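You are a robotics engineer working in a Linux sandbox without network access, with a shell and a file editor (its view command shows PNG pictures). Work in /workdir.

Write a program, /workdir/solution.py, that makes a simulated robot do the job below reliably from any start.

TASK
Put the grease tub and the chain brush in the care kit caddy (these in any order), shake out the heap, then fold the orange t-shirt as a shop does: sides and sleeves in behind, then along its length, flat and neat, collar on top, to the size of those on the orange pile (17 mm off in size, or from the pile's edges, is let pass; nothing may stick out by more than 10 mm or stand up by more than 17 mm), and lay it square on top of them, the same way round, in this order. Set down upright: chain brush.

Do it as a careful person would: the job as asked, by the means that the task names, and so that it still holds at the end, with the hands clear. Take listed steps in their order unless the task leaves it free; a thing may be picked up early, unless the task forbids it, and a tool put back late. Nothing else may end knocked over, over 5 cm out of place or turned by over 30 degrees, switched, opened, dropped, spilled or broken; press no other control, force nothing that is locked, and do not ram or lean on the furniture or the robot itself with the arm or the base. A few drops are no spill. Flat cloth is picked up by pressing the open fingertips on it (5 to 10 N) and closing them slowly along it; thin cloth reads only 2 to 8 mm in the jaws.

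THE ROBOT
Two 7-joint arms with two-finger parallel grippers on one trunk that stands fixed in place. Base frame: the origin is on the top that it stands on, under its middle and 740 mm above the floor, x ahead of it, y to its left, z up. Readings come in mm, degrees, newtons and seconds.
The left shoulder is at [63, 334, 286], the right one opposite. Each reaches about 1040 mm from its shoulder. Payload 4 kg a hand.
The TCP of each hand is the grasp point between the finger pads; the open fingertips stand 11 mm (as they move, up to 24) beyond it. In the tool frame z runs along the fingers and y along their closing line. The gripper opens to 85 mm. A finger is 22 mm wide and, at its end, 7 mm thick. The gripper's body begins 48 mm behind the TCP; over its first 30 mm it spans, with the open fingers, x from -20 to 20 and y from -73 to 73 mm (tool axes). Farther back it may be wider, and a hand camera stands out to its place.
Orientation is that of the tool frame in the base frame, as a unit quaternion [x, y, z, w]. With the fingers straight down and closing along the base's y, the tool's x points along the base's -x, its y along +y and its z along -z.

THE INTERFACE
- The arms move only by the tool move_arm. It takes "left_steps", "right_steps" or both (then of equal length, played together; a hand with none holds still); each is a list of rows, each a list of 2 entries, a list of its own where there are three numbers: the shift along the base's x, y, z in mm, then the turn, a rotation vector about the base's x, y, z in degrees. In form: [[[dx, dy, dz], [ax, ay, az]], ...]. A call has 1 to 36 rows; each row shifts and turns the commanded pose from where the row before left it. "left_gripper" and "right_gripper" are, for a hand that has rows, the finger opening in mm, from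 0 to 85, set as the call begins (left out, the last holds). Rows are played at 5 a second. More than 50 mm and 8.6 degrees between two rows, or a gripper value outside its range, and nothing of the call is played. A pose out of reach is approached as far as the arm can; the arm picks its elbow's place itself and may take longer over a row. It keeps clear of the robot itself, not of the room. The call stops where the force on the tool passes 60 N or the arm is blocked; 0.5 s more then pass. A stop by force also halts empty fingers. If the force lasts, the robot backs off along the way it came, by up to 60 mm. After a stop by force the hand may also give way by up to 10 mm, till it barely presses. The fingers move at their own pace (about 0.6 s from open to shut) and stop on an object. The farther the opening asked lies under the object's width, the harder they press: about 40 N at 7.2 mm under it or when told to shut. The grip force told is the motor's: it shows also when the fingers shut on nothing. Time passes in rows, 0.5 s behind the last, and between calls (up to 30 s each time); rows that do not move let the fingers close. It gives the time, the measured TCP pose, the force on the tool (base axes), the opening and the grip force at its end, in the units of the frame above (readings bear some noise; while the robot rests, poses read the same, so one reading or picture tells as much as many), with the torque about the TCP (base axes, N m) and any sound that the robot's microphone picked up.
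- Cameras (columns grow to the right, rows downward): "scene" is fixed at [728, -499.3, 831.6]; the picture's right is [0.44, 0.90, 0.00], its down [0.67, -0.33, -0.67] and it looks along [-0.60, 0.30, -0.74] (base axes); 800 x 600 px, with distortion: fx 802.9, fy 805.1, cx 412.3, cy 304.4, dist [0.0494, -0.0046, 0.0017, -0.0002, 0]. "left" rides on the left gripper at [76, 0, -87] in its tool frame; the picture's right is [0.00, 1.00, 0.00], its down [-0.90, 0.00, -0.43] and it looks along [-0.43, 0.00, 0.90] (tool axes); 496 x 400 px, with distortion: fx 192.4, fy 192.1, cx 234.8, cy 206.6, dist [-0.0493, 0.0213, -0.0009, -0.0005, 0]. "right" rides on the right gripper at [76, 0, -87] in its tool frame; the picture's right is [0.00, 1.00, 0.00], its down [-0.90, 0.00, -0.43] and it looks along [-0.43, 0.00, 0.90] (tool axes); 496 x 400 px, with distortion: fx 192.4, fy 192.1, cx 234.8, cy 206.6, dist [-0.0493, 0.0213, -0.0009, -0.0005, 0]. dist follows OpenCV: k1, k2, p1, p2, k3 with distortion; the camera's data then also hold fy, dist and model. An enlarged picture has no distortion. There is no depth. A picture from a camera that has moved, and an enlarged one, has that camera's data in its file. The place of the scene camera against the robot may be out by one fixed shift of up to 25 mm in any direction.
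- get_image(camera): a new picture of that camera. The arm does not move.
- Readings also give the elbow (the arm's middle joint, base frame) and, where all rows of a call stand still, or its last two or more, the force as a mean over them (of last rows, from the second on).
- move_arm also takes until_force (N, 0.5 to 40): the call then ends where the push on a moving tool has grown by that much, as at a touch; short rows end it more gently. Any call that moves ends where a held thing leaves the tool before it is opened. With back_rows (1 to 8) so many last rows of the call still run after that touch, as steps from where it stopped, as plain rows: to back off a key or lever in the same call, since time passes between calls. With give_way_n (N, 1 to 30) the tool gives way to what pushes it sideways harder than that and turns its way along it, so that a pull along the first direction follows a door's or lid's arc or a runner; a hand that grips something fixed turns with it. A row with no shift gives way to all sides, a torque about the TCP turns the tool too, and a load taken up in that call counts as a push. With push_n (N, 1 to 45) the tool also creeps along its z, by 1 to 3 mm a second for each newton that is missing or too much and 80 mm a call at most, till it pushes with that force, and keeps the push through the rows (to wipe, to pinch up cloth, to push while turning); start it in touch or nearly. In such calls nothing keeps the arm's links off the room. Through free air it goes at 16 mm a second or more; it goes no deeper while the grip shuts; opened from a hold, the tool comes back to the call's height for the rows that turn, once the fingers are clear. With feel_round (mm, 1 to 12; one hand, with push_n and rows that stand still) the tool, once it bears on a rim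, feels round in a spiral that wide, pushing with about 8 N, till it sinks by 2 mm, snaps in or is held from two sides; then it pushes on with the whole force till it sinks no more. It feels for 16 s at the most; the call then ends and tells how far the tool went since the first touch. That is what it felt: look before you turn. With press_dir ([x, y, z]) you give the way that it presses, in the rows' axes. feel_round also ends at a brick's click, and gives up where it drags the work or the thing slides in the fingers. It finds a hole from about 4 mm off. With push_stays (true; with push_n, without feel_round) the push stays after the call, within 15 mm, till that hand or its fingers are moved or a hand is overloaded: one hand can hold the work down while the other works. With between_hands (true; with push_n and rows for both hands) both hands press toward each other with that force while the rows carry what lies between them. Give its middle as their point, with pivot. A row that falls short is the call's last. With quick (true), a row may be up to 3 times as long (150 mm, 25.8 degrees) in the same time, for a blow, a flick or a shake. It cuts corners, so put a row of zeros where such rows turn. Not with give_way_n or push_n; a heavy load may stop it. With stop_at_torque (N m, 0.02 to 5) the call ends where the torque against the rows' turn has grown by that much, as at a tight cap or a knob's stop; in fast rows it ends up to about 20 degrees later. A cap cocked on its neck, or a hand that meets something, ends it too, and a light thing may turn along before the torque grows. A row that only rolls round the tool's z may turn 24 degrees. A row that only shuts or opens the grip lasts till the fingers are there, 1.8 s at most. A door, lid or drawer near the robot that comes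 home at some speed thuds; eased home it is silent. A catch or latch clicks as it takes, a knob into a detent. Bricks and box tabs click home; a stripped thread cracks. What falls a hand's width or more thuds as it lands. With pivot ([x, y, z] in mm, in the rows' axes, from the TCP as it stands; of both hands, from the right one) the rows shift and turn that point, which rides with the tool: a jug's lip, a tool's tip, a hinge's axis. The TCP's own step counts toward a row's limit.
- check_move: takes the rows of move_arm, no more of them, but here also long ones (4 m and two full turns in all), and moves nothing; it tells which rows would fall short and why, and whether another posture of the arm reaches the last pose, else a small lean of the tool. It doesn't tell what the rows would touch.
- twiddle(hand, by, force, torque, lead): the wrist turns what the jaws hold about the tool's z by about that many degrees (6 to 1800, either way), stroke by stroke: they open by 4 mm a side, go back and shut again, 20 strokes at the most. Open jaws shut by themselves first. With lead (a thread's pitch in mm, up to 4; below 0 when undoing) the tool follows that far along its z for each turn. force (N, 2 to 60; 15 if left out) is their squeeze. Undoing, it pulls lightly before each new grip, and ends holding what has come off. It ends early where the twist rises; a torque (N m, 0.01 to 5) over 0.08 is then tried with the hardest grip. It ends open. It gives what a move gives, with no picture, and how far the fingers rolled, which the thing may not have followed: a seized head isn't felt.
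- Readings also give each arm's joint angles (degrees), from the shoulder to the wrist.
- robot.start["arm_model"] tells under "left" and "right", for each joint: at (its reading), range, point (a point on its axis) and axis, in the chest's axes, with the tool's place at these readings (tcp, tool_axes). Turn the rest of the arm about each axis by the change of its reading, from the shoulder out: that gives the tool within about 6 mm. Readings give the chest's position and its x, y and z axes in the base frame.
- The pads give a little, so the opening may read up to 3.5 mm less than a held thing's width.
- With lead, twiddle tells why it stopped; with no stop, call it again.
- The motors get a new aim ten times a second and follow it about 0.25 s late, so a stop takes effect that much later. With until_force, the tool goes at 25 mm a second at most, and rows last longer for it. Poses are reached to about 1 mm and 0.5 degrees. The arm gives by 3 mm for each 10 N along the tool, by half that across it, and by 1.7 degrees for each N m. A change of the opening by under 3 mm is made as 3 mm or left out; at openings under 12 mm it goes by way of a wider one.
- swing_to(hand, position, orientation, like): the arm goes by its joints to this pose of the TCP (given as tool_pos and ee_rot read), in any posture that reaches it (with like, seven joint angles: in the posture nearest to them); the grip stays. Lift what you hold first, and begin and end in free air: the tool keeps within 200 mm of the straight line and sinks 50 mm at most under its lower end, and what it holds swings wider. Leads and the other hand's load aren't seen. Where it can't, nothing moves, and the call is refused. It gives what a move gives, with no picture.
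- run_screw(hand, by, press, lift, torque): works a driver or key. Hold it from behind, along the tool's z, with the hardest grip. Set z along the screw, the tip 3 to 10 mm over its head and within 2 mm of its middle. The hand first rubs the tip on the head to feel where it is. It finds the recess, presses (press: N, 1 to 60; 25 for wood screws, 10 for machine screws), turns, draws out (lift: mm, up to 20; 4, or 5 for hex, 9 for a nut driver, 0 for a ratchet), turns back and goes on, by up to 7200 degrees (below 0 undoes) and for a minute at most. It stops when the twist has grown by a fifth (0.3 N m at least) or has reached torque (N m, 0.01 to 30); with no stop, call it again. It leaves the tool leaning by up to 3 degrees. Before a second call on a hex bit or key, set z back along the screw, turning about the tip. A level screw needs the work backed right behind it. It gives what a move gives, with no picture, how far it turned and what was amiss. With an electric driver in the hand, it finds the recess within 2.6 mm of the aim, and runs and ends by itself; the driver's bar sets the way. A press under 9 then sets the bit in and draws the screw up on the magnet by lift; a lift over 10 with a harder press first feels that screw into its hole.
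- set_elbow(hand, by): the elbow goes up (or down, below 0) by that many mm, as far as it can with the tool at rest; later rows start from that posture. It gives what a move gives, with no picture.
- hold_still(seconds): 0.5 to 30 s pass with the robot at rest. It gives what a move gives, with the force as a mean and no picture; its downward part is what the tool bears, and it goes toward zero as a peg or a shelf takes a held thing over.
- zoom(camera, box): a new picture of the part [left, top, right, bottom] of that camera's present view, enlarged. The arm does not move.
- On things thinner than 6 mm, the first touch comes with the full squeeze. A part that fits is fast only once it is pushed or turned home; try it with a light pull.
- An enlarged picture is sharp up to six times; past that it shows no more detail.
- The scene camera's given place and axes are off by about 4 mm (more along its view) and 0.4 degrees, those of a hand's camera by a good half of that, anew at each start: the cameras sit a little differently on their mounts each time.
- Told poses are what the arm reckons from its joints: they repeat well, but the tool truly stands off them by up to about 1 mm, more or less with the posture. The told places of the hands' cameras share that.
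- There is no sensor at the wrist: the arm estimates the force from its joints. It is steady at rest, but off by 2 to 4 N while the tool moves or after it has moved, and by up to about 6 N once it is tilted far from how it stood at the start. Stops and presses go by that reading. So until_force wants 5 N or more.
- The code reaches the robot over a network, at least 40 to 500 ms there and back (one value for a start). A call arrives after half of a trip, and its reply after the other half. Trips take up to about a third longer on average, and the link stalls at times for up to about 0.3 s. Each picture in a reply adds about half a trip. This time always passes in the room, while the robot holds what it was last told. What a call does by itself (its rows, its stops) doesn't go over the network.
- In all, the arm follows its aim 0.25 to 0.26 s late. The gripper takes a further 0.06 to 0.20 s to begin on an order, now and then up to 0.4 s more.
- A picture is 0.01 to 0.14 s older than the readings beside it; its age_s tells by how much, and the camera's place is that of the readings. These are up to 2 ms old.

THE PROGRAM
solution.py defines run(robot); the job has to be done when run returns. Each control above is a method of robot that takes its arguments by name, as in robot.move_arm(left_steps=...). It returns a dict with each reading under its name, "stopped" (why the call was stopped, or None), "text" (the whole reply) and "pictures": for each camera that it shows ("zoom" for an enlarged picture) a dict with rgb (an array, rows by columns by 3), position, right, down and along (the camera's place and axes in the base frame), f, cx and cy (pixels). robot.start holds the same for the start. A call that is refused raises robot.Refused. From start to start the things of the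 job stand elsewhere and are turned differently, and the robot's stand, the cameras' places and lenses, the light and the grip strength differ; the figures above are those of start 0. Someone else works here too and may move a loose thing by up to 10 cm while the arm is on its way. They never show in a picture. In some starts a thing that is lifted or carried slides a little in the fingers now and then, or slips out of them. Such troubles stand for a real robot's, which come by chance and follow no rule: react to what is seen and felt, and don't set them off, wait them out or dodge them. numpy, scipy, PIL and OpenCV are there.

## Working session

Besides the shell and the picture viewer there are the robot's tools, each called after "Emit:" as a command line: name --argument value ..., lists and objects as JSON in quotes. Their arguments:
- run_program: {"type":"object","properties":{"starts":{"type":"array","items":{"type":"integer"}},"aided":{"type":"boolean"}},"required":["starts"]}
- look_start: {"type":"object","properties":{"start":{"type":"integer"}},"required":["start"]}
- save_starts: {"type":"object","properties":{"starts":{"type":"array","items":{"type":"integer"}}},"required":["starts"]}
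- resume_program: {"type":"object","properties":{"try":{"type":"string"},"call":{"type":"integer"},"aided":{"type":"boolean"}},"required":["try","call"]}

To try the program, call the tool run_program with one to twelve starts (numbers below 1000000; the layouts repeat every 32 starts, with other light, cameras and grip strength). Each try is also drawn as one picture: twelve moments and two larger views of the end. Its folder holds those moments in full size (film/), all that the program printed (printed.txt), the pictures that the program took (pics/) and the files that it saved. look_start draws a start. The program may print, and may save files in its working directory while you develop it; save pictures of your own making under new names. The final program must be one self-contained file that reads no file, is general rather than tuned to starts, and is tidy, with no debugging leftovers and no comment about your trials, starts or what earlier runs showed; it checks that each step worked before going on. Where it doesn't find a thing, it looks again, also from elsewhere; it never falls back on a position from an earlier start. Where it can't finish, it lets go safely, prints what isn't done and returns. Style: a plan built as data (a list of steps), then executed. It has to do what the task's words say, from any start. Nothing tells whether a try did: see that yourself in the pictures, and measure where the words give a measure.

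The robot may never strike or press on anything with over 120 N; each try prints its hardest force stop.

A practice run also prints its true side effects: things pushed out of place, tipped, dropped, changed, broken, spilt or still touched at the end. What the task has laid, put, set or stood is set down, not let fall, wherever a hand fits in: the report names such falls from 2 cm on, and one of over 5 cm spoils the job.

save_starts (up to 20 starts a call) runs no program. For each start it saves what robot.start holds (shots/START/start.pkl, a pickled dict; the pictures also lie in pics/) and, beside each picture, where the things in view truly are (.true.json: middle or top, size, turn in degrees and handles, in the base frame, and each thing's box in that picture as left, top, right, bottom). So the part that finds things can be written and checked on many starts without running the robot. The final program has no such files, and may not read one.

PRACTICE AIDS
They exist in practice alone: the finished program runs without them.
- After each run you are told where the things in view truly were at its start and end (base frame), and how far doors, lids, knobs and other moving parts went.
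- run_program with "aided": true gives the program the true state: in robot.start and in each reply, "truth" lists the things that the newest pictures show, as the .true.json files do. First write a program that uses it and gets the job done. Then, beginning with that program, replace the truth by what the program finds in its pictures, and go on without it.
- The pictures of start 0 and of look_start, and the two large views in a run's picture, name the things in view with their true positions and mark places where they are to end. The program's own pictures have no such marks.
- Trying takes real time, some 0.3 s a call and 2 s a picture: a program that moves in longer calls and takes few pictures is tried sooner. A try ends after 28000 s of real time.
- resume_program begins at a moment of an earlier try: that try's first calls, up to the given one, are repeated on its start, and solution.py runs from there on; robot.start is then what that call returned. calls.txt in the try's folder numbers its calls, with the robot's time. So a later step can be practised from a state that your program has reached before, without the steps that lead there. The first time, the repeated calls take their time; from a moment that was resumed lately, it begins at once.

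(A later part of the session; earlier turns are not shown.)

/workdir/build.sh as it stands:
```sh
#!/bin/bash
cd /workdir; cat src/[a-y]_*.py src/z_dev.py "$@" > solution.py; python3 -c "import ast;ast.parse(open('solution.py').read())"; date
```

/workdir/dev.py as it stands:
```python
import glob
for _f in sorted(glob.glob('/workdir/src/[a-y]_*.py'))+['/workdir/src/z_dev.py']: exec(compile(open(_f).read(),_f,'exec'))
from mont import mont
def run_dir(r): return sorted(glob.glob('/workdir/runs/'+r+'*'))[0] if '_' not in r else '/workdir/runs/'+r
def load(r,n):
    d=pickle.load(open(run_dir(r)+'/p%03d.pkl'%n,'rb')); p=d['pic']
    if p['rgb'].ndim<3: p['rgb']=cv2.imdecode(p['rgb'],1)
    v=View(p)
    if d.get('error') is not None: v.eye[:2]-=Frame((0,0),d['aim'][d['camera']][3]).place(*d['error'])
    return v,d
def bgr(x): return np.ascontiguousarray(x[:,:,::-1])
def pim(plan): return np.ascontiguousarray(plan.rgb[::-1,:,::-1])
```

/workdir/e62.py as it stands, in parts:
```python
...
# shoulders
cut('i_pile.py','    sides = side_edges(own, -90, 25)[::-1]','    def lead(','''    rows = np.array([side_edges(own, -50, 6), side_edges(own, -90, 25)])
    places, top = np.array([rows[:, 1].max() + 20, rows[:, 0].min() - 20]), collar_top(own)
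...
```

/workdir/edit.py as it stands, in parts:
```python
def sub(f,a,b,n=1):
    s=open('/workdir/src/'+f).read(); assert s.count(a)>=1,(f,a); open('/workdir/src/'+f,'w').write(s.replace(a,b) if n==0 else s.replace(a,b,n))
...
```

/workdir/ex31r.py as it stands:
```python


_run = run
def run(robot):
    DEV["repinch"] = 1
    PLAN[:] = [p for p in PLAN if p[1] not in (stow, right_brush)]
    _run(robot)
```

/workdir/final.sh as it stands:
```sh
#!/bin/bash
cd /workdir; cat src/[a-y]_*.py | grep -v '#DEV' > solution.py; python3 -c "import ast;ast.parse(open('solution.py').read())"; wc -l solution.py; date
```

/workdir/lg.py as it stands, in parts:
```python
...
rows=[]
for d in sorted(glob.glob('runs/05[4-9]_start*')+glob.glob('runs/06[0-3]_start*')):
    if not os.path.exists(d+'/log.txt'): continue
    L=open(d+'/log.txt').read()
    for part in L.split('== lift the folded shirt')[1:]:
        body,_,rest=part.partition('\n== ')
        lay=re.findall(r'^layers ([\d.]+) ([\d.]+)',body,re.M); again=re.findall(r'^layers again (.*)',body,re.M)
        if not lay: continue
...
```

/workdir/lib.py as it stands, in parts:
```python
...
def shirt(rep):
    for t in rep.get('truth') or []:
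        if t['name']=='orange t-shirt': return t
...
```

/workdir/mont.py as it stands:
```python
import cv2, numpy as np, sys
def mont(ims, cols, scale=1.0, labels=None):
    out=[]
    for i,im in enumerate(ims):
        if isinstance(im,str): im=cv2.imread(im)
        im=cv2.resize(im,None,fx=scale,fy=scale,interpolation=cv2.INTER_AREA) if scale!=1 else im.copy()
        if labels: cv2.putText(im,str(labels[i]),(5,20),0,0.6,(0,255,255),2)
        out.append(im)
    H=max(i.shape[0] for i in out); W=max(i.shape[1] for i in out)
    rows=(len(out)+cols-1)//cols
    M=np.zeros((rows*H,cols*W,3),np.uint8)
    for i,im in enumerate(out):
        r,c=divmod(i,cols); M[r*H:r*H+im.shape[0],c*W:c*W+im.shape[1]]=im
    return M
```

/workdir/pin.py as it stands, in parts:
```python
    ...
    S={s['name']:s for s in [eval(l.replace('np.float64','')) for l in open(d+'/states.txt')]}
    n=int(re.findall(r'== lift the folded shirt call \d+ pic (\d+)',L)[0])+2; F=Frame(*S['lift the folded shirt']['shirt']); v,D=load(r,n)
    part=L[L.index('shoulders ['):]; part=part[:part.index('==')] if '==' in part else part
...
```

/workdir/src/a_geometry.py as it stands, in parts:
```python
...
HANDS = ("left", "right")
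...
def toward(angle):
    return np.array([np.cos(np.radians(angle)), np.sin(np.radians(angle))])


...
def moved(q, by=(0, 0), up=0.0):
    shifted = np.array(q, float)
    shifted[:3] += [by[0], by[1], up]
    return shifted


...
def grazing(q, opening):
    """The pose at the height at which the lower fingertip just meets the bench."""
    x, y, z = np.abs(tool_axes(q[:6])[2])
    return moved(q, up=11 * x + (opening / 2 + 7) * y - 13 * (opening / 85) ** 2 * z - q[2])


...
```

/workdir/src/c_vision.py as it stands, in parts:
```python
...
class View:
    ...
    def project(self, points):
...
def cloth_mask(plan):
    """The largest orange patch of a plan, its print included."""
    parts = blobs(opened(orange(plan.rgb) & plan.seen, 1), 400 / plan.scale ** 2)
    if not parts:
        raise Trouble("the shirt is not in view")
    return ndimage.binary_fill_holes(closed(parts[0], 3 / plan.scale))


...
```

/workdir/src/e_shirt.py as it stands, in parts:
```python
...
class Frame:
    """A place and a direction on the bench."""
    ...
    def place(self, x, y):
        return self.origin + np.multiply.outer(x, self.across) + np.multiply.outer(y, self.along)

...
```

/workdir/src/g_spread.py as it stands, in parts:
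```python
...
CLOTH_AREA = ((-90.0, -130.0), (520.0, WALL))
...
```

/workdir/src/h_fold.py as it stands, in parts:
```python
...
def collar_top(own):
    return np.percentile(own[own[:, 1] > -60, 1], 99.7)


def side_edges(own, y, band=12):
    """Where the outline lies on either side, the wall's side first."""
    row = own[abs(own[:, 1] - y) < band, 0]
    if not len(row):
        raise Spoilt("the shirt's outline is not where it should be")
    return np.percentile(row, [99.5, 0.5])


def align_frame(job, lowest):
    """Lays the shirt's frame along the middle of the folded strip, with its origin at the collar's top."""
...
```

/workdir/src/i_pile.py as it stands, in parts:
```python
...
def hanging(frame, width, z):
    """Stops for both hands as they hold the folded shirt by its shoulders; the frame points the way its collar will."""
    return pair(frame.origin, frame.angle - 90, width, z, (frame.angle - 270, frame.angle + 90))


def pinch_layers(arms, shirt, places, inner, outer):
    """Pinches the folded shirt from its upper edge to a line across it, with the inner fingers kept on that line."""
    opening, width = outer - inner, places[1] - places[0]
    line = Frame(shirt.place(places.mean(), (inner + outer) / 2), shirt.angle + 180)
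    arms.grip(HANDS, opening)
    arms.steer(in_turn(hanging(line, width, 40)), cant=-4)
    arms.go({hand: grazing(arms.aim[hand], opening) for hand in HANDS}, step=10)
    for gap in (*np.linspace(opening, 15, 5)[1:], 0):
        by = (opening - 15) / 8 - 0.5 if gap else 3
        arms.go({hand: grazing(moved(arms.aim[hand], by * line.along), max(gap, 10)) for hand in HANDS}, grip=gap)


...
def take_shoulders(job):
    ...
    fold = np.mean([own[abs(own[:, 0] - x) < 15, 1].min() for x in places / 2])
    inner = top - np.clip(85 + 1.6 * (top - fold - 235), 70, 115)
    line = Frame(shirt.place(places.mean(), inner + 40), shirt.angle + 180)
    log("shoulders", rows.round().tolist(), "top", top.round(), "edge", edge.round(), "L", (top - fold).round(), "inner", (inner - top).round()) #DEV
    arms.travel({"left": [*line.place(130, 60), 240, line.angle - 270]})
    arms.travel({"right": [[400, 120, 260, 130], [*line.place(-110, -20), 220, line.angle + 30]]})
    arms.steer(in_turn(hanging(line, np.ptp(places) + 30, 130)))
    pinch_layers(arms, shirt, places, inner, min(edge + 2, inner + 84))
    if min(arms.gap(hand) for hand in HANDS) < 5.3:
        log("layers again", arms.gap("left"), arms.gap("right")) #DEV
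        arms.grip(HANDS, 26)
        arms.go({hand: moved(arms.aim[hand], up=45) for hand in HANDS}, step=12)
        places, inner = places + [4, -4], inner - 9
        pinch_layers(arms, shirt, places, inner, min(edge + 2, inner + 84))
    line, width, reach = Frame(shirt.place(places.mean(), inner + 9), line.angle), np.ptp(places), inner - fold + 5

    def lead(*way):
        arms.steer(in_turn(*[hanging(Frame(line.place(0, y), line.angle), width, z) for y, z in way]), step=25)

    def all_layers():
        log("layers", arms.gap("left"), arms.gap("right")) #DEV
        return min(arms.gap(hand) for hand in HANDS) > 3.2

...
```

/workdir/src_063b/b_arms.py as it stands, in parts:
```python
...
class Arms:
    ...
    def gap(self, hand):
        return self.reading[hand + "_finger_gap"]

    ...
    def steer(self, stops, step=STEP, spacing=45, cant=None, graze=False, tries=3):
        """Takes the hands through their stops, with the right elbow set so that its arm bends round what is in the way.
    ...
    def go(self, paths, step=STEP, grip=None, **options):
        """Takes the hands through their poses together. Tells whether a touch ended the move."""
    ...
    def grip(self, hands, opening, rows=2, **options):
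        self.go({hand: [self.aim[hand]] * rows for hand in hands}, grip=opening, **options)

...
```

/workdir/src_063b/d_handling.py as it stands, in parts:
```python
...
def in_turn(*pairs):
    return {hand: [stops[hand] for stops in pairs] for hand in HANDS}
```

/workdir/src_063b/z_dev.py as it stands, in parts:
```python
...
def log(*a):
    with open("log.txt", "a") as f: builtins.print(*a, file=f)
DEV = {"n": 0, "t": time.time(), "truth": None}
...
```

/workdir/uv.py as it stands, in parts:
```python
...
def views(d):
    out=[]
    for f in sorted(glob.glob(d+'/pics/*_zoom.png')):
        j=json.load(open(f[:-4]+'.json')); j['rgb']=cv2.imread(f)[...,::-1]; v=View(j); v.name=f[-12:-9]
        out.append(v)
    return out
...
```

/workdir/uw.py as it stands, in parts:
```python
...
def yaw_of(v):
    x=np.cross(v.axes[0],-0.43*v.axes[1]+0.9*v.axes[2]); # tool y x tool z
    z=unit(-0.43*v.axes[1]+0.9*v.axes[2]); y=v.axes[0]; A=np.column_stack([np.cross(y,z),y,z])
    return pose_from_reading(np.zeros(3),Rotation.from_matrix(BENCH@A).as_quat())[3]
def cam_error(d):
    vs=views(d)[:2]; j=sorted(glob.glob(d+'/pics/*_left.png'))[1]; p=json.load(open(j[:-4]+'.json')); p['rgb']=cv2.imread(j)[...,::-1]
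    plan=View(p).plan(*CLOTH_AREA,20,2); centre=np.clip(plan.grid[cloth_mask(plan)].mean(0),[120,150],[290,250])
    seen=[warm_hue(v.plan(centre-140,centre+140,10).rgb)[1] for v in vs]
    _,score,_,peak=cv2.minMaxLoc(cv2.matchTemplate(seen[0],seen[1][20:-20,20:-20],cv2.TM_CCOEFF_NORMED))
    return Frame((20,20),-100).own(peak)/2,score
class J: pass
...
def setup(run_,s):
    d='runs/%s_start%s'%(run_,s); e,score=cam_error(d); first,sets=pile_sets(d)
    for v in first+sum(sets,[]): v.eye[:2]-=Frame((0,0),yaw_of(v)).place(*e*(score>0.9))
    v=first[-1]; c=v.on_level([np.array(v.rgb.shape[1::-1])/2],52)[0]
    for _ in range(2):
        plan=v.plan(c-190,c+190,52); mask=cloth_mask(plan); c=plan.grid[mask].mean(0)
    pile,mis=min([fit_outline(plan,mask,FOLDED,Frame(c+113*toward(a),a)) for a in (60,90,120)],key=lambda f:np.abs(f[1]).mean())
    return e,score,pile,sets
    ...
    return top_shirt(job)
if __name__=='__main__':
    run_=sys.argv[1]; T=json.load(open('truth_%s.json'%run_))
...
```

```bash
cd /workdir; cat > lf.py <<'EOF'
from dev import *
import re,sys,os
rows=[]
for d in sorted(glob.glob('runs/06[0-3]_start*')):
    L=open(d+'/log.txt').read()
    for part in L.split('== lift the folded shirt')[1:]:
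        body=part.partition('\n== ')[0]
        lay=re.findall(r'^layers ([\d.]+) ([\d.]+)',body,re.M)
        if not lay: continue
        sh=re.findall(r'^shoulders .* top (\S+) edge (\S+) L (\S+) inner (\S+)',body,re.M)[0]
        first=re.split(r'\nlayers',body)[0]
        for k,h in enumerate('lr'):
            m=re.findall(r'^#\d+ %s .*? (\[.*?\]) e(\S+) F \[(.*?)\] gap (\S+)'%h,first,re.M)[-7:]
            F=[int(x[2].split(',')[2]) for x in m]; q=eval(m[-1][0])
            g=float(lay[-1][k]) if 'again' not in body else float(m[-1][3])
            rows.append((g,'%-8s %s g %.1f->%s F %s lean %s %s L %s in %s edge %.0f'%(d[5:].replace('_start','_'),h,float(m[-1][3]),lay[-1][k],np.array(F[1:])-F[0],q[4:],'again' if 'again' in body else '',sh[2],sh[3],float(sh[1])-float(sh[0])),h,np.array(F[1:])-F[0]))
rows.sort(key=lambda r:r[0]); print('\n'.join(r[1] for r in rows[:24])); print('...'); print('\n'.join(r[1] for r in rows[-8:]))
for h in 'lr':
    for lo,hi in ((0,5.3),(5.3,7),(7,8),(8,20)):
        x=[r[3] for r in rows if r[2]==h and lo<=r[0]<hi]; print(h,lo,len(x),np.mean(x,0).round(1) if x else '')
EOF
python3 lf.py 2>&1 | tail -44
```

```text
061_85   l g 6.8->4.1 F [10  9 13 13 13 15] lean [-3, 0]  L 229.0 in -64.0 edge -10
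060_14   r g 4.3->4.3 F [ 9 10  9  9  8  9] lean [-6, -23]  L 217.0 in -62.0 edge -11
060_30   l g 4.6->4.6 F [15 16 16 16 16 15] lean [1, 0]  L 217.0 in -62.0 edge -13
061_65   l g 6.2->4.7 F [ 3  6  8  9 10 11] lean [-4, 0]  L 249.0 in -90.0 edge -8
061_93   l g 8.8->4.7 F [ 8 12 13 14 15 16] lean [-3, 0]  L 232.0 in -68.0 edge -7
060_23   l g 4.8->4.8 F [17  7  3  4  8 12] lean [1, 0]  L 220.0 in -62.0 edge -8
061_83   l g 5.6->4.8 F [ 3  4  7  9 10 10] lean [-3, 2]  L 242.0 in -84.0 edge -10
062_51   l g 6.3->5.9 F [ 4  6  8  9 11 11] lean [-3, 2]  L 236.0 in -87.0 edge -5
060_6    r g 6.0->6.0 F [12 11 11 11 11 11] lean [-6, -23]  L 220.0 in -62.0 edge -12
060_25   l g 6.3->6.3 F [13  8  6  7  8 11] lean [0, 0]  L 215.0 in -62.0 edge -10
060_1    r g 6.4->6.4 F [1 1 0 0 2 4] lean [-21, -21]  L 218.0 in -62.0 edge -8
061_67   l g 7.7->6.4 F [ 8  8 11 10 14 13] lean [-3, 2]  L 246.0 in -89.0 edge -10
061_87   l g 6.8->6.5 F [ 8 10 13 13 16 13] lean [-3, 2]  L 240.0 in -81.0 edge -6
062_55   r g 6.5->6.5 F [2 2 2 1 0 0] lean [-12, -20]  L 242.0 in -96.0 edge -14
060_21   l g 6.6->6.6 F [14 14 13 11 12 11] lean [1, 0]  L 219.0 in -62.0 edge -17
060_21   r g 6.6->6.6 F [11 12 12 12 11 11] lean [-6, -23]  L 219.0 in -62.0 edge -17
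060_25   r g 6.6->6.6 F [9 8 9 8 9 8] lean [-5, -17]  L 215.0 in -62.0 edge -10
061_67   r g 6.7->6.7 F [2 2 5 6 7 8] lean [-12, -21]  L 246.0 in -89.0 edge -10
062_50   r g 6.7->6.4 F [1 1 3 2 1 3] lean [-12, -21] again L 238.0 in -89.0 edge 0
060_26   l g 6.8->6.8 F [15 10  9  9 12 11] lean [1, 0]  L 229.0 in -64.0 edge -14
061_82   l g 6.8->6.8 F [4 6 6 7 9 9] lean [-3, 0]  L 244.0 in -86.0 edge -6
062_35   l g 7.6->6.8 F [ 9  8 10 13 15 14] lean [-3, 0]  L 239.0 in -92.0 edge -5
062_61   l g 7.3->6.8 F [ 6  8 11 13 14 12] lean [-1, 3]  L 235.0 in -85.0 edge -1
062_40   l g 7.0->5.9 F [ 6  7  8 12 11 11] lean [-3, 2] again L 241.0 in -95.0 edge 2
...
060_30   r g 8.7->8.7 F [6 4 6 6 7 8] lean [-6, -23]  L 217.0 in -62.0 edge -13
060_23   r g 8.8->8.8 F [ 9  8  9  9 10 12] lean [-15, -26]  L 220.0 in -62.0 edge -8
062_33   l g 8.8->8.1 F [ 5  7 10 10  9 10] lean [-2, 3] again L 242.0 in -95.0 edge -17
063_10   l g 9.7->8.8 F [10  5  5  5 10 12] lean [4, 2]  L 236.0 in -86.0 edge -12
063_20   r g 8.8->7.5 F [ 0  0  1 -1  2  0] lean [-15, -26] again L 240.0 in -93.0 edge -7
062_50   l g 9.0->8.3 F [3 6 6 7 8 7] lean [-4, 0] again L 238.0 in -89.0 edge 0
063_20   l g 9.2->8.5 F [ 5  8  7 10 13 16] lean [-3, 2] again L 240.0 in -93.0 edge -7
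063_6    l g 10.5->9.6 F [ 8  8 12 14 16 14] lean [-2, 3] again L 241.0 in -95.0 edge -6
l 0 6 [ 9.3  9.  10.  10.8 12.  13.2]
l 5.3 9 [ 9.   8.7  9.7 10.2 12.3 11.7]
l 7 17 [ 7.   8.8 10.1 11.2 11.9 12.2]
l 8 11 [ 7.5  7.4  8.4  9.6 12.  12.6]
r 0 1 [ 9. 10.  9.  9.  8.  9.]
r 5.3 7 [5.4 5.3 6.  5.7 5.9 6.4]
r 7 16 [2.6 2.5 2.9 3.2 4.  5.6]
r 8 19 [3.1 3.5 4.2 4.2 5.3 5.8]
```

```bash
cd /workdir; cat > us.py <<'EOF'
from uw import *
ims=[]
for s in sys.argv[2:]:
    d='runs/%s_start%s'%(sys.argv[1],s); e=cam_error(d)[0]; sc=sorted(glob.glob(d+'/pics/*_scene.png'))[1][-13:-10]
    v=[v for v in views(d) if v.name<sc][-1]; v.eye[:2]-=Frame((0,0),yaw_of(v)).place(*e)
    plan=v.plan(np.add(CLOTH_AREA[0], [-60, 0]), CLOTH_AREA[1],12); mask=cloth_mask(plan)
    job=J(); job.sight=plan,mask; c=plan.grid[mask].mean(0); job.shirt=Frame(c+118*toward(-17),-17)
    own=align_frame(job,-200); own=align_frame(job,-200)
    rows = np.array([side_edges(own, -50, 6), side_edges(own, -90, 25)])
    places, top = np.array([rows[:, 1].max() + 20, rows[:, 0].min() - 20]), collar_top(own)
    edge = max(own[abs(own[:, 0] - x) < 9, 1].max() for x in places)
    fold = np.mean([own[abs(own[:, 0] - x) < 15, 1].min() for x in places / 2])
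    inner = top - np.clip(85 + 1.6 * (top - fold - 235), 70, 115)
    X,Y=np.meshgrid(np.arange(125,-125,-1.),np.arange(30,-270,-1.)); px=v.project(np.dstack([job.shirt.place(X,Y),X*0+12])).astype(np.float32)
    im=bgr(cv2.remap(v.rgb,px[...,0],px[...,1],cv2.INTER_CUBIC)); im=np.clip(im*190./np.median(im[100:200,80:170,2]),0,255).astype(np.uint8)
    for x in places: cv2.rectangle(im,(int(125-x-11),int(30-min(edge+2,inner+84))),(int(125-x+11),int(30-inner)),(255,255,0),1)
    cv2.putText(im,'%s L%d'%(s,top-fold),(3,290),0,0.6,(0,255,255),2); ims.append(im)
n=6; ims+=[ims[0]*0]*(-len(ims)%n)
cv2.imwrite('v/a.png',np.vstack([np.hstack(ims[i:i+n]) for i in range(0,len(ims),n)]))
EOF
python3 us.py 064 100 101 102 103 104 105 106 107 108 109 110 111 2>&1 | grep -v -i warn
```

```text
(no output)
```

View /workdir/v/a.png

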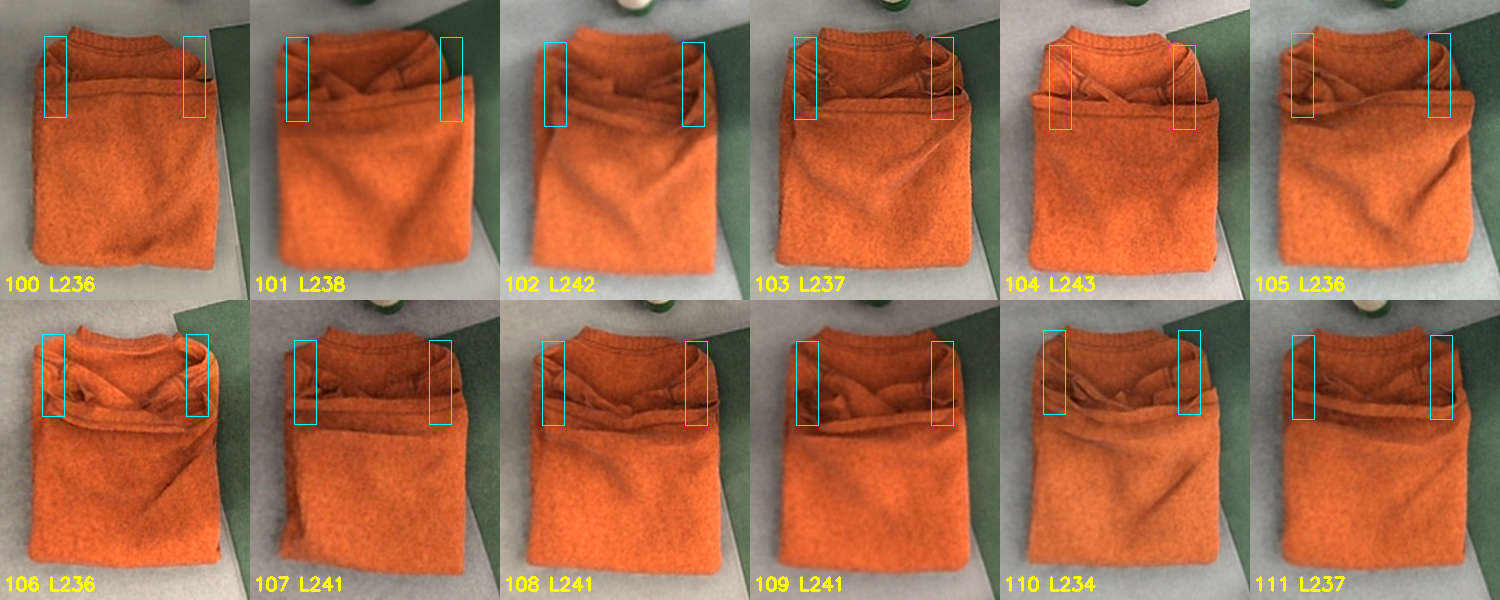

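```bash
cd /workdir; cat > ut.py <<'EOF'
from uw import *
import os
def folded_views():
    for d in sorted(glob.glob('runs/06[1-3]_start*')):
        L=open(d+'/log.txt').read(); m=re.search(r'== lift the folded shirt call \d+ pic (\d+)',L)
        if not m: continue
        v,p=load(d[5:],int(m[1]))
        yield d[6:].replace('_start','_'),v,L
    for d in sorted(glob.glob('runs/064_start*')):
        e=cam_error(d)[0]; sc=sorted(glob.glob(d+'/pics/*_scene.png'))[1][-13:-10]
        v=[v for v in views(d) if v.name<sc][-1]; v.eye[:2]-=Frame((0,0),yaw_of(v)).place(*e)
        yield d[6:].replace('_start','_'),v,''
def state(v):
    plan=v.plan(np.add(CLOTH_AREA[0], [-60, 0]), CLOTH_AREA[1],12); mask=cloth_mask(plan)
    job=J(); job.sight=plan,mask; c=plan.grid[mask].mean(0); job.shirt=Frame(c+118*toward(-17),-17)
    own=align_frame(job,-200); own=align_frame(job,-200)
    return job,own
if __name__=='__main__':
  ims=[]
  for s,v,L in folded_views():
    try: job,own=state(v)
    except Exception as e: print(s,e); continue
    rows = np.array([side_edges(own, -50, 6), side_edges(own, -90, 25)])
    places, top = np.array([rows[:, 1].max() + 20, rows[:, 0].min() - 20]), collar_top(own)
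    rows2=np.array([side_edges(own, -33, 3)+[8,-8],*rows]); new=np.array([rows2[:, 1].max() + 20, rows2[:, 0].min() - 20])
    edge = max(own[abs(own[:, 0] - x) < 9, 1].max() for x in places)
    fold = np.mean([own[abs(own[:, 0] - x) < 15, 1].min() for x in places / 2])
    inner = top - np.clip(85 + 1.6 * (top - fold - 235), 70, 115)
    X,Y=np.meshgrid(np.arange(115,-115,-1.),np.arange(10,-140,-1.)); px=v.project(np.dstack([job.shirt.place(X,Y),X*0+12])).astype(np.float32)
    im=bgr(cv2.remap(v.rgb,px[...,0],px[...,1],cv2.INTER_CUBIC)); im=np.clip(im*190./np.median(im[100:200,80:170,2]),0,255).astype(np.uint8)
    for x,x2 in zip(places,new):
        cv2.rectangle(im,(int(115-x-11),int(10-min(edge+2,inner+84))),(int(115-x+11),int(10-inner)),(255,255,0),1)
        cv2.circle(im,(int(115-x2),int(10-inner)+4),2,(0,255,0),-1)
    g=re.findall(r'^layers ([\d.]+) ([\d.]+)',L,re.M)
    cv2.putText(im,'%s L%d %s'%(s,top-fold,'/'.join(g[-1][::-1]) if g else ''),(3,145),0,0.45,(255,255,255),1); ims.append(im)
  n=7; ims+=[ims[0]*0]*(-len(ims)%n)
  cv2.imwrite('v/a.png',np.vstack([np.hstack(ims[i:i+n]) for i in range(0,len(ims),n)]))
EOF
python3 ut.py 2>&1 | grep -v -i warn; grep -n "def load" -A10 dev.py
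```

```text
5:def load(r,n):
6-    d=pickle.load(open(run_dir(r)+'/p%03d.pkl'%n,'rb')); p=d['pic']
7-    if p['rgb'].ndim<3: p['rgb']=cv2.imdecode(p['rgb'],1)
8-    v=View(p)
9-    if d.get('error') is not None: v.eye[:2]-=Frame((0,0),d['aim'][d['camera']][3]).place(*d['error'])
10-    return v,d
11-def bgr(x): return np.ascontiguousarray(x[:,:,::-1])
12-def pim(plan): return np.ascontiguousarray(plan.rgb[::-1,:,::-1])
```

View /workdir/v/a.png

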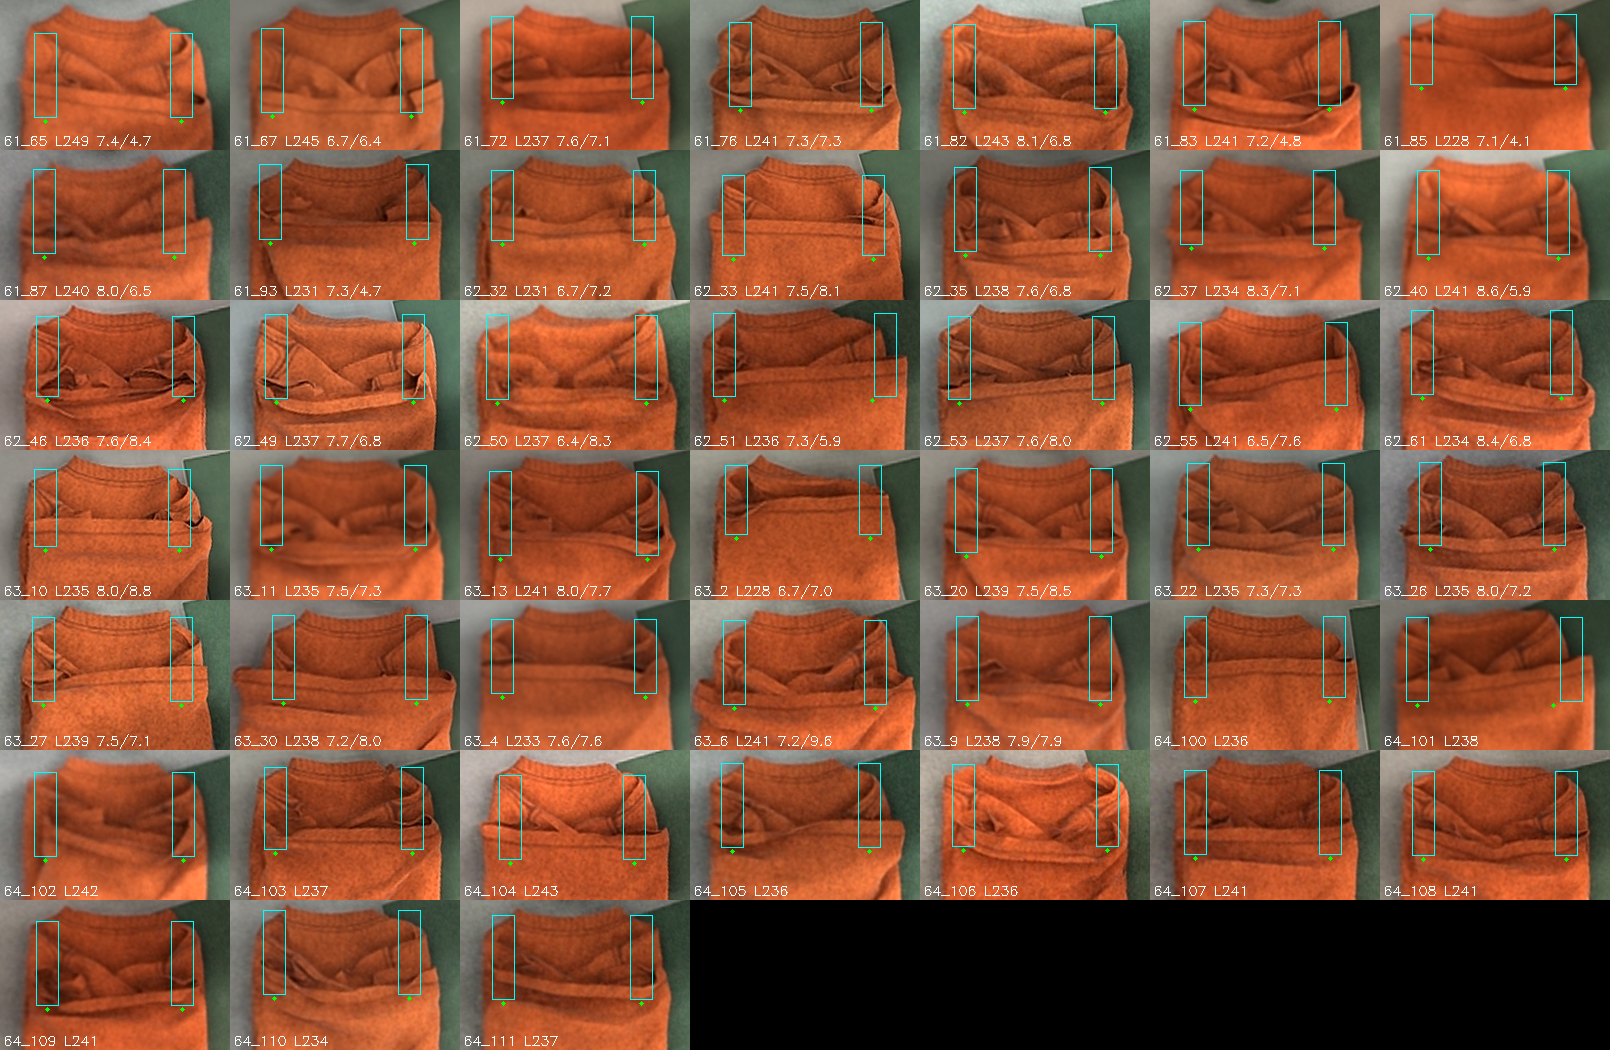

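```bash
cd /workdir; cp -r src src_064; cat > t.py <<'EOF'
from edit import *
sub('i_pile.py','''    """Pinches the folded shirt from its upper edge to a line across it, with the inner fingers kept on that line."""
    opening, width = outer - inner, places[1] - places[0]
    line = Frame(shirt.place(places.mean(), (inner + outer) / 2), shirt.angle + 180)
    arms.grip(HANDS, opening)
    arms.steer(in_turn(hanging(line, width, 40)), cant=-4)
    arms.go({hand: grazing(arms.aim[hand], opening) for hand in HANDS}, step=10)
''','''    """Pinches the folded shirt from its upper edge to a line across it. The inner fingers come to that line from
    the fold's side, so that they push a curled hem before them, and stay on it while the hands shut."""
    opening, width, sweep = outer - inner, places[1] - places[0], 22
    line = Frame(shirt.place(places.mean(), (inner + outer) / 2 - sweep), shirt.angle + 180)
    arms.grip(HANDS, opening)
    arms.steer(in_turn(hanging(line, width, 42)), cant=-4)
    ends = {hand: grazing(moved(arms.aim[hand], -sweep * line.along), opening) for hand in HANDS}
    arms.go({hand: [moved(end, sweep * line.along, 23), moved(end, up=20), end] for hand, end in ends.items()}, step=8)
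''')
sub('i_pile.py','''    rows = np.array([side_edges(own, -50, 6), side_edges(own, -90, 25)])
''','''    rows = np.array([side_edges(own, -33, 3) + [8, -8], side_edges(own, -50, 6), side_edges(own, -90, 25)])
''')
sub('i_pile.py','''    if min(arms.gap(hand) for hand in HANDS) < 5.3:
        log("layers again", arms.gap("left"), arms.gap("right")) #DEV
        arms.grip(HANDS, 26)
        arms.go({hand: moved(arms.aim[hand], up=45) for hand in HANDS}, step=12)
        places, inner = places + [4, -4], inner - 9
        pinch_layers(arms, shirt, places, inner, min(edge + 2, inner + 84))
''','''    for least, inward, deeper in ((5.3, 6, 9), (4.5, 10, 0)):
        thin = np.array([arms.gap(hand) < least for hand in HANDS])
        if thin.any():
            log("layers again", arms.gap("left"), arms.gap("right")) #DEV
            arms.grip(HANDS, 26)
            arms.go({hand: moved(arms.aim[hand], up=45) for hand in HANDS}, step=12)
            places, inner = places + thin * [inward, -inward], inner - deeper
            pinch_layers(arms, shirt, places, inner, min(edge + 2, inner + 84))
''')
EOF
python3 t.py; grep -n "^#" runs/063_start9/log.txt | sed -n '/./p' | head -0; awk '/== lift the folded/,/== lay the shirt on/' runs/063_start9/log.txt | cut -c1-130 | head -40
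```

```text
== lift the folded shirt call 169 pic 47
shoulders [[88.0, -86.0], [88.0, -88.0]] top 0.0 edge -2.0 L 238.0 inner -90.0
#170 l  4 r  2 t320.8 [228, 52, 240, -106, 0, 0] e0.8 F [-1, -1, -2] gap 39.6  sw0 q 72 24 0 83 0 72 78 
#171 r 25 r  4 t326.5 [370, 262, 221, 194, 0, 0] e1.1 F [0, -2, 0] gap 23.8  sw-21 q 7 29 -40 86 19 71 98 
#172 l  9 r  3 t329.3 [298, 83, 130, -106, 0, -1] e0.7 F [-2, 0, -2] gap 39.6  sw1 q 65 36 0 83 0 59 84 
#172 r  9 r  3 t329.3 [344, 241, 130, 254, -9, -15] e1.0 F [1, -1, 3] gap 23.8  sw-39 q 5 50 -52 81 27 80 150 
#173 l  2 r  1 t330.8 [299, 83, 130, -106, 0, 0] e0.4 F [-1, -1, -2] gap 84.2  sw1 q 65 37 0 83 0 59 84 
#173 r  2 r  1 t330.8 [343, 239, 130, 254, -9, -15] e0.8 F [0, -1, 2] gap 84.2  sw-39 q 5 50 -52 81 27 80 150 
#174 l  3 r  2 t333.1 [304, 97, 40, -106, -3, 2] e0.5 F [-2, 0, -1] gap 84.2  sw0 q 65 46 0 82 0 54 85 
#174 r  3 r  2 t333.1 [341, 226, 41, 254, -15, -26] e1.6 F [1, -1, 2] gap 84.2  sw-43 q 7 64 -48 75 27 83 153 
#175 l  5 r 10 t334.8 [305, 96, -7, -106, -4, 2] e2.6 F [-2, -1, 5] gap 85.1  sw1 q 65 51 0 83 0 48 85 
#175 r  5 r 10 t334.8 [341, 225, 0, 254, -15, -26] e0.7 F [1, -2, 3] gap 84.2  sw-43 q 7 67 -46 75 29 80 153 
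#176 l  1 r 17 t336.1 [298, 99, -1, -106, -4, 2] e4.0 F [-1, 1, 6] gap 67.7  sw0 q 65 50 1 85 0 48 86 
#176 r  1 r 17 t336.1 [333, 227, 4, 254, -15, -26] e1.0 F [2, 1, 3] gap 67.3  sw-43 q 8 67 -46 75 29 80 152 
#177 l  1 r 23 t337.5 [290, 101, 3, -106, -4, 2] e4.8 F [-2, 2, 10] gap 50.5  sw0 q 65 49 1 86 0 48 86 
#177 r  1 r 23 t337.5 [326, 229, 7, 254, -15, -26] e1.6 F [1, -2, 3] gap 47.9  sw-43 q 9 67 -47 75 29 80 152 
#178 l  1 r 26 t338.8 [282, 103, 6, -106, -4, 2] e5.8 F [-2, 0, 9] gap 32.3  sw0 q 65 48 0 88 0 47 86 
#178 r  1 r 26 t338.8 [318, 231, 8, 254, -15, -26] e1.3 F [1, -1, 5] gap 28.4  sw-43 q 10 67 -47 75 28 80 151 
#179 l  1 r 32 t340.2 [276, 106, 8, -106, -3, 2] e7.3 F [1, 2, 12] gap 15.2  sw0 q 65 47 1 90 0 46 85 
#179 r  1 r 32 t340.2 [309, 233, 8, 254, -15, -26] e1.5 F [0, -2, 4] gap 13.2  sw-43 q 11 67 -47 75 28 79 150 
#180 l  1 r 32 t341.5 [274, 106, 8, -106, -3, 2] e8.0 F [3, 1, 12] gap 8.9  sw0 q 65 46 0 91 0 45 85 
#180 r  1 r 32 t341.5 [306, 234, 8, 254, -15, -26] e1.7 F [1, -3, 5] gap 7.9  sw-43 q 11 67 -47 75 28 80 150 
layers 8.9 7.9
#181 l  8 r 78 t345.0 [225, 119, 120, -106, 0, 0] e0.6 F [-1, 0, -4] gap 7.9  sw0 q 65 28 0 100 0 50 85 
#181 r  8 r 78 t345.0 [261, 247, 119, 254, -21, -21] e1.6 F [1, -2, 1] gap 7.9  sw-46 q 8 58 -55 76 20 83 149 
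layers 7.9 7.9
#182 l 12 r 61 t348.7 [119, 149, 320, -106, 0, 0] e0.9 F [-1, -1, -3] gap 7.9  sw0 q 63 3 -3 96 0 80 83 
#182 r 12 r 61 t348.7 [155, 276, 320, 254, -26, -15] e1.8 F [0, -1, 1] gap 7.9  sw-47 q 17 46 -62 59 10 97 138 
layers 7.9 7.9
#183 pic 48 scene  [[111, 200, 326], [131, 237, 347], [129, 192, 310], [141, 237, 316], [156, 213, 313]] open 0.09 top 356.0
hangs to [np.float64(194.0), np.float64(208.0), np.float64(188.0)] level 92
== lay the shirt on the pile call 183 pic 48
```

```bash
cd /workdir; ./build.sh ex31r.py; python3 replay.py 062_start33 2>&1 | tail -2; grep -c "Traceback" /tmp/rp/log.txt; awk '/== lift the folded/,/== lay the shirt on/' /tmp/rp/log.txt | grep " l \|layers\|shoulders" | cut -c1-110 | head -14; ./final.sh; python3 unused.py
```

```text
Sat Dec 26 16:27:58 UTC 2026
Could not get the shirt square and flat on the pile: it is off by 24 mm in size and by 38 mm at an edge.
Not done: get the shirt square and flat on the pile.
0
shoulders [[92.0, -88.0], [92.0, -88.0], [93.0, -95.0]] top 0.0 edge -17.0 L 242.0 inner -95.0
#134 l  4 r  0 t0.0 [310, 62, 240, -108, 0, 0] e0.0 F [0, 0, 0] gap 40.0  sw1 q 67 34 -1 66 0 78 84 
#137 l  9 r  1 t0.0 [381, 87, 130, -108, 0, 0] e0.0 F [0, 0, 0] gap 40.0  sw1 q 62 47 0 63 0 69 89 
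#138 l  2 r  0 t0.0 [381, 87, 130, -108, 0, 0] e0.0 F [0, 0, 0] gap 80.08153623387614  sw1 q 62 47 0 63 0 69 8
#139 l  3 r  0 t0.0 [365, 108, 42, -108, -2, 3] e0.0 F [0, 0, 0] gap 80.08153623387614  sw0 q 63 52 0 70 2 60 
#140 l 10 r  0 t0.0 [386, 101, -9, -108, -2, 3] e0.0 F [0, 0, 0] gap 80.08153623387614  sw0 q 63 59 0 65 2 58 
#141 l  1 r  0 t0.0 [379, 103, -5, -108, -2, 3] e0.0 F [0, 0, 0] gap 63.8111521754071  sw0 q 63 57 0 67 2 57 8
#142 l  1 r  0 t0.0 [371, 106, -2, -108, -2, 3] e0.0 F [0, 0, 0] gap 47.54076811693807  sw0 q 63 56 0 69 2 56 
#143 l  1 r  0 t0.0 [364, 108, 0, -108, -2, 3] e0.0 F [0, 0, 0] gap 31.270384058469034  sw0 q 63 55 0 71 2 55 
#144 l  1 r  0 t0.0 [357, 110, 1, -108, -2, 3] e0.0 F [0, 0, 0] gap 15.0  sw0 q 63 54 0 73 2 54 88 
#145 l  1 r  0 t0.0 [354, 111, 1, -108, -2, 3] e0.0 F [0, 0, 0] gap 7  sw0 q 63 54 0 74 2 54 87 
layers 7 7
#146 l  8 r  1 t0.0 [309, 126, 120, -108, 0, 0] e0.0 F [0, 0, 0] gap 7  sw1 q 60 37 -1 84 1 57 90 
layers 7 7
1820 solution.py
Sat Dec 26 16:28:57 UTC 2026
unused run
long lines []
[]
```

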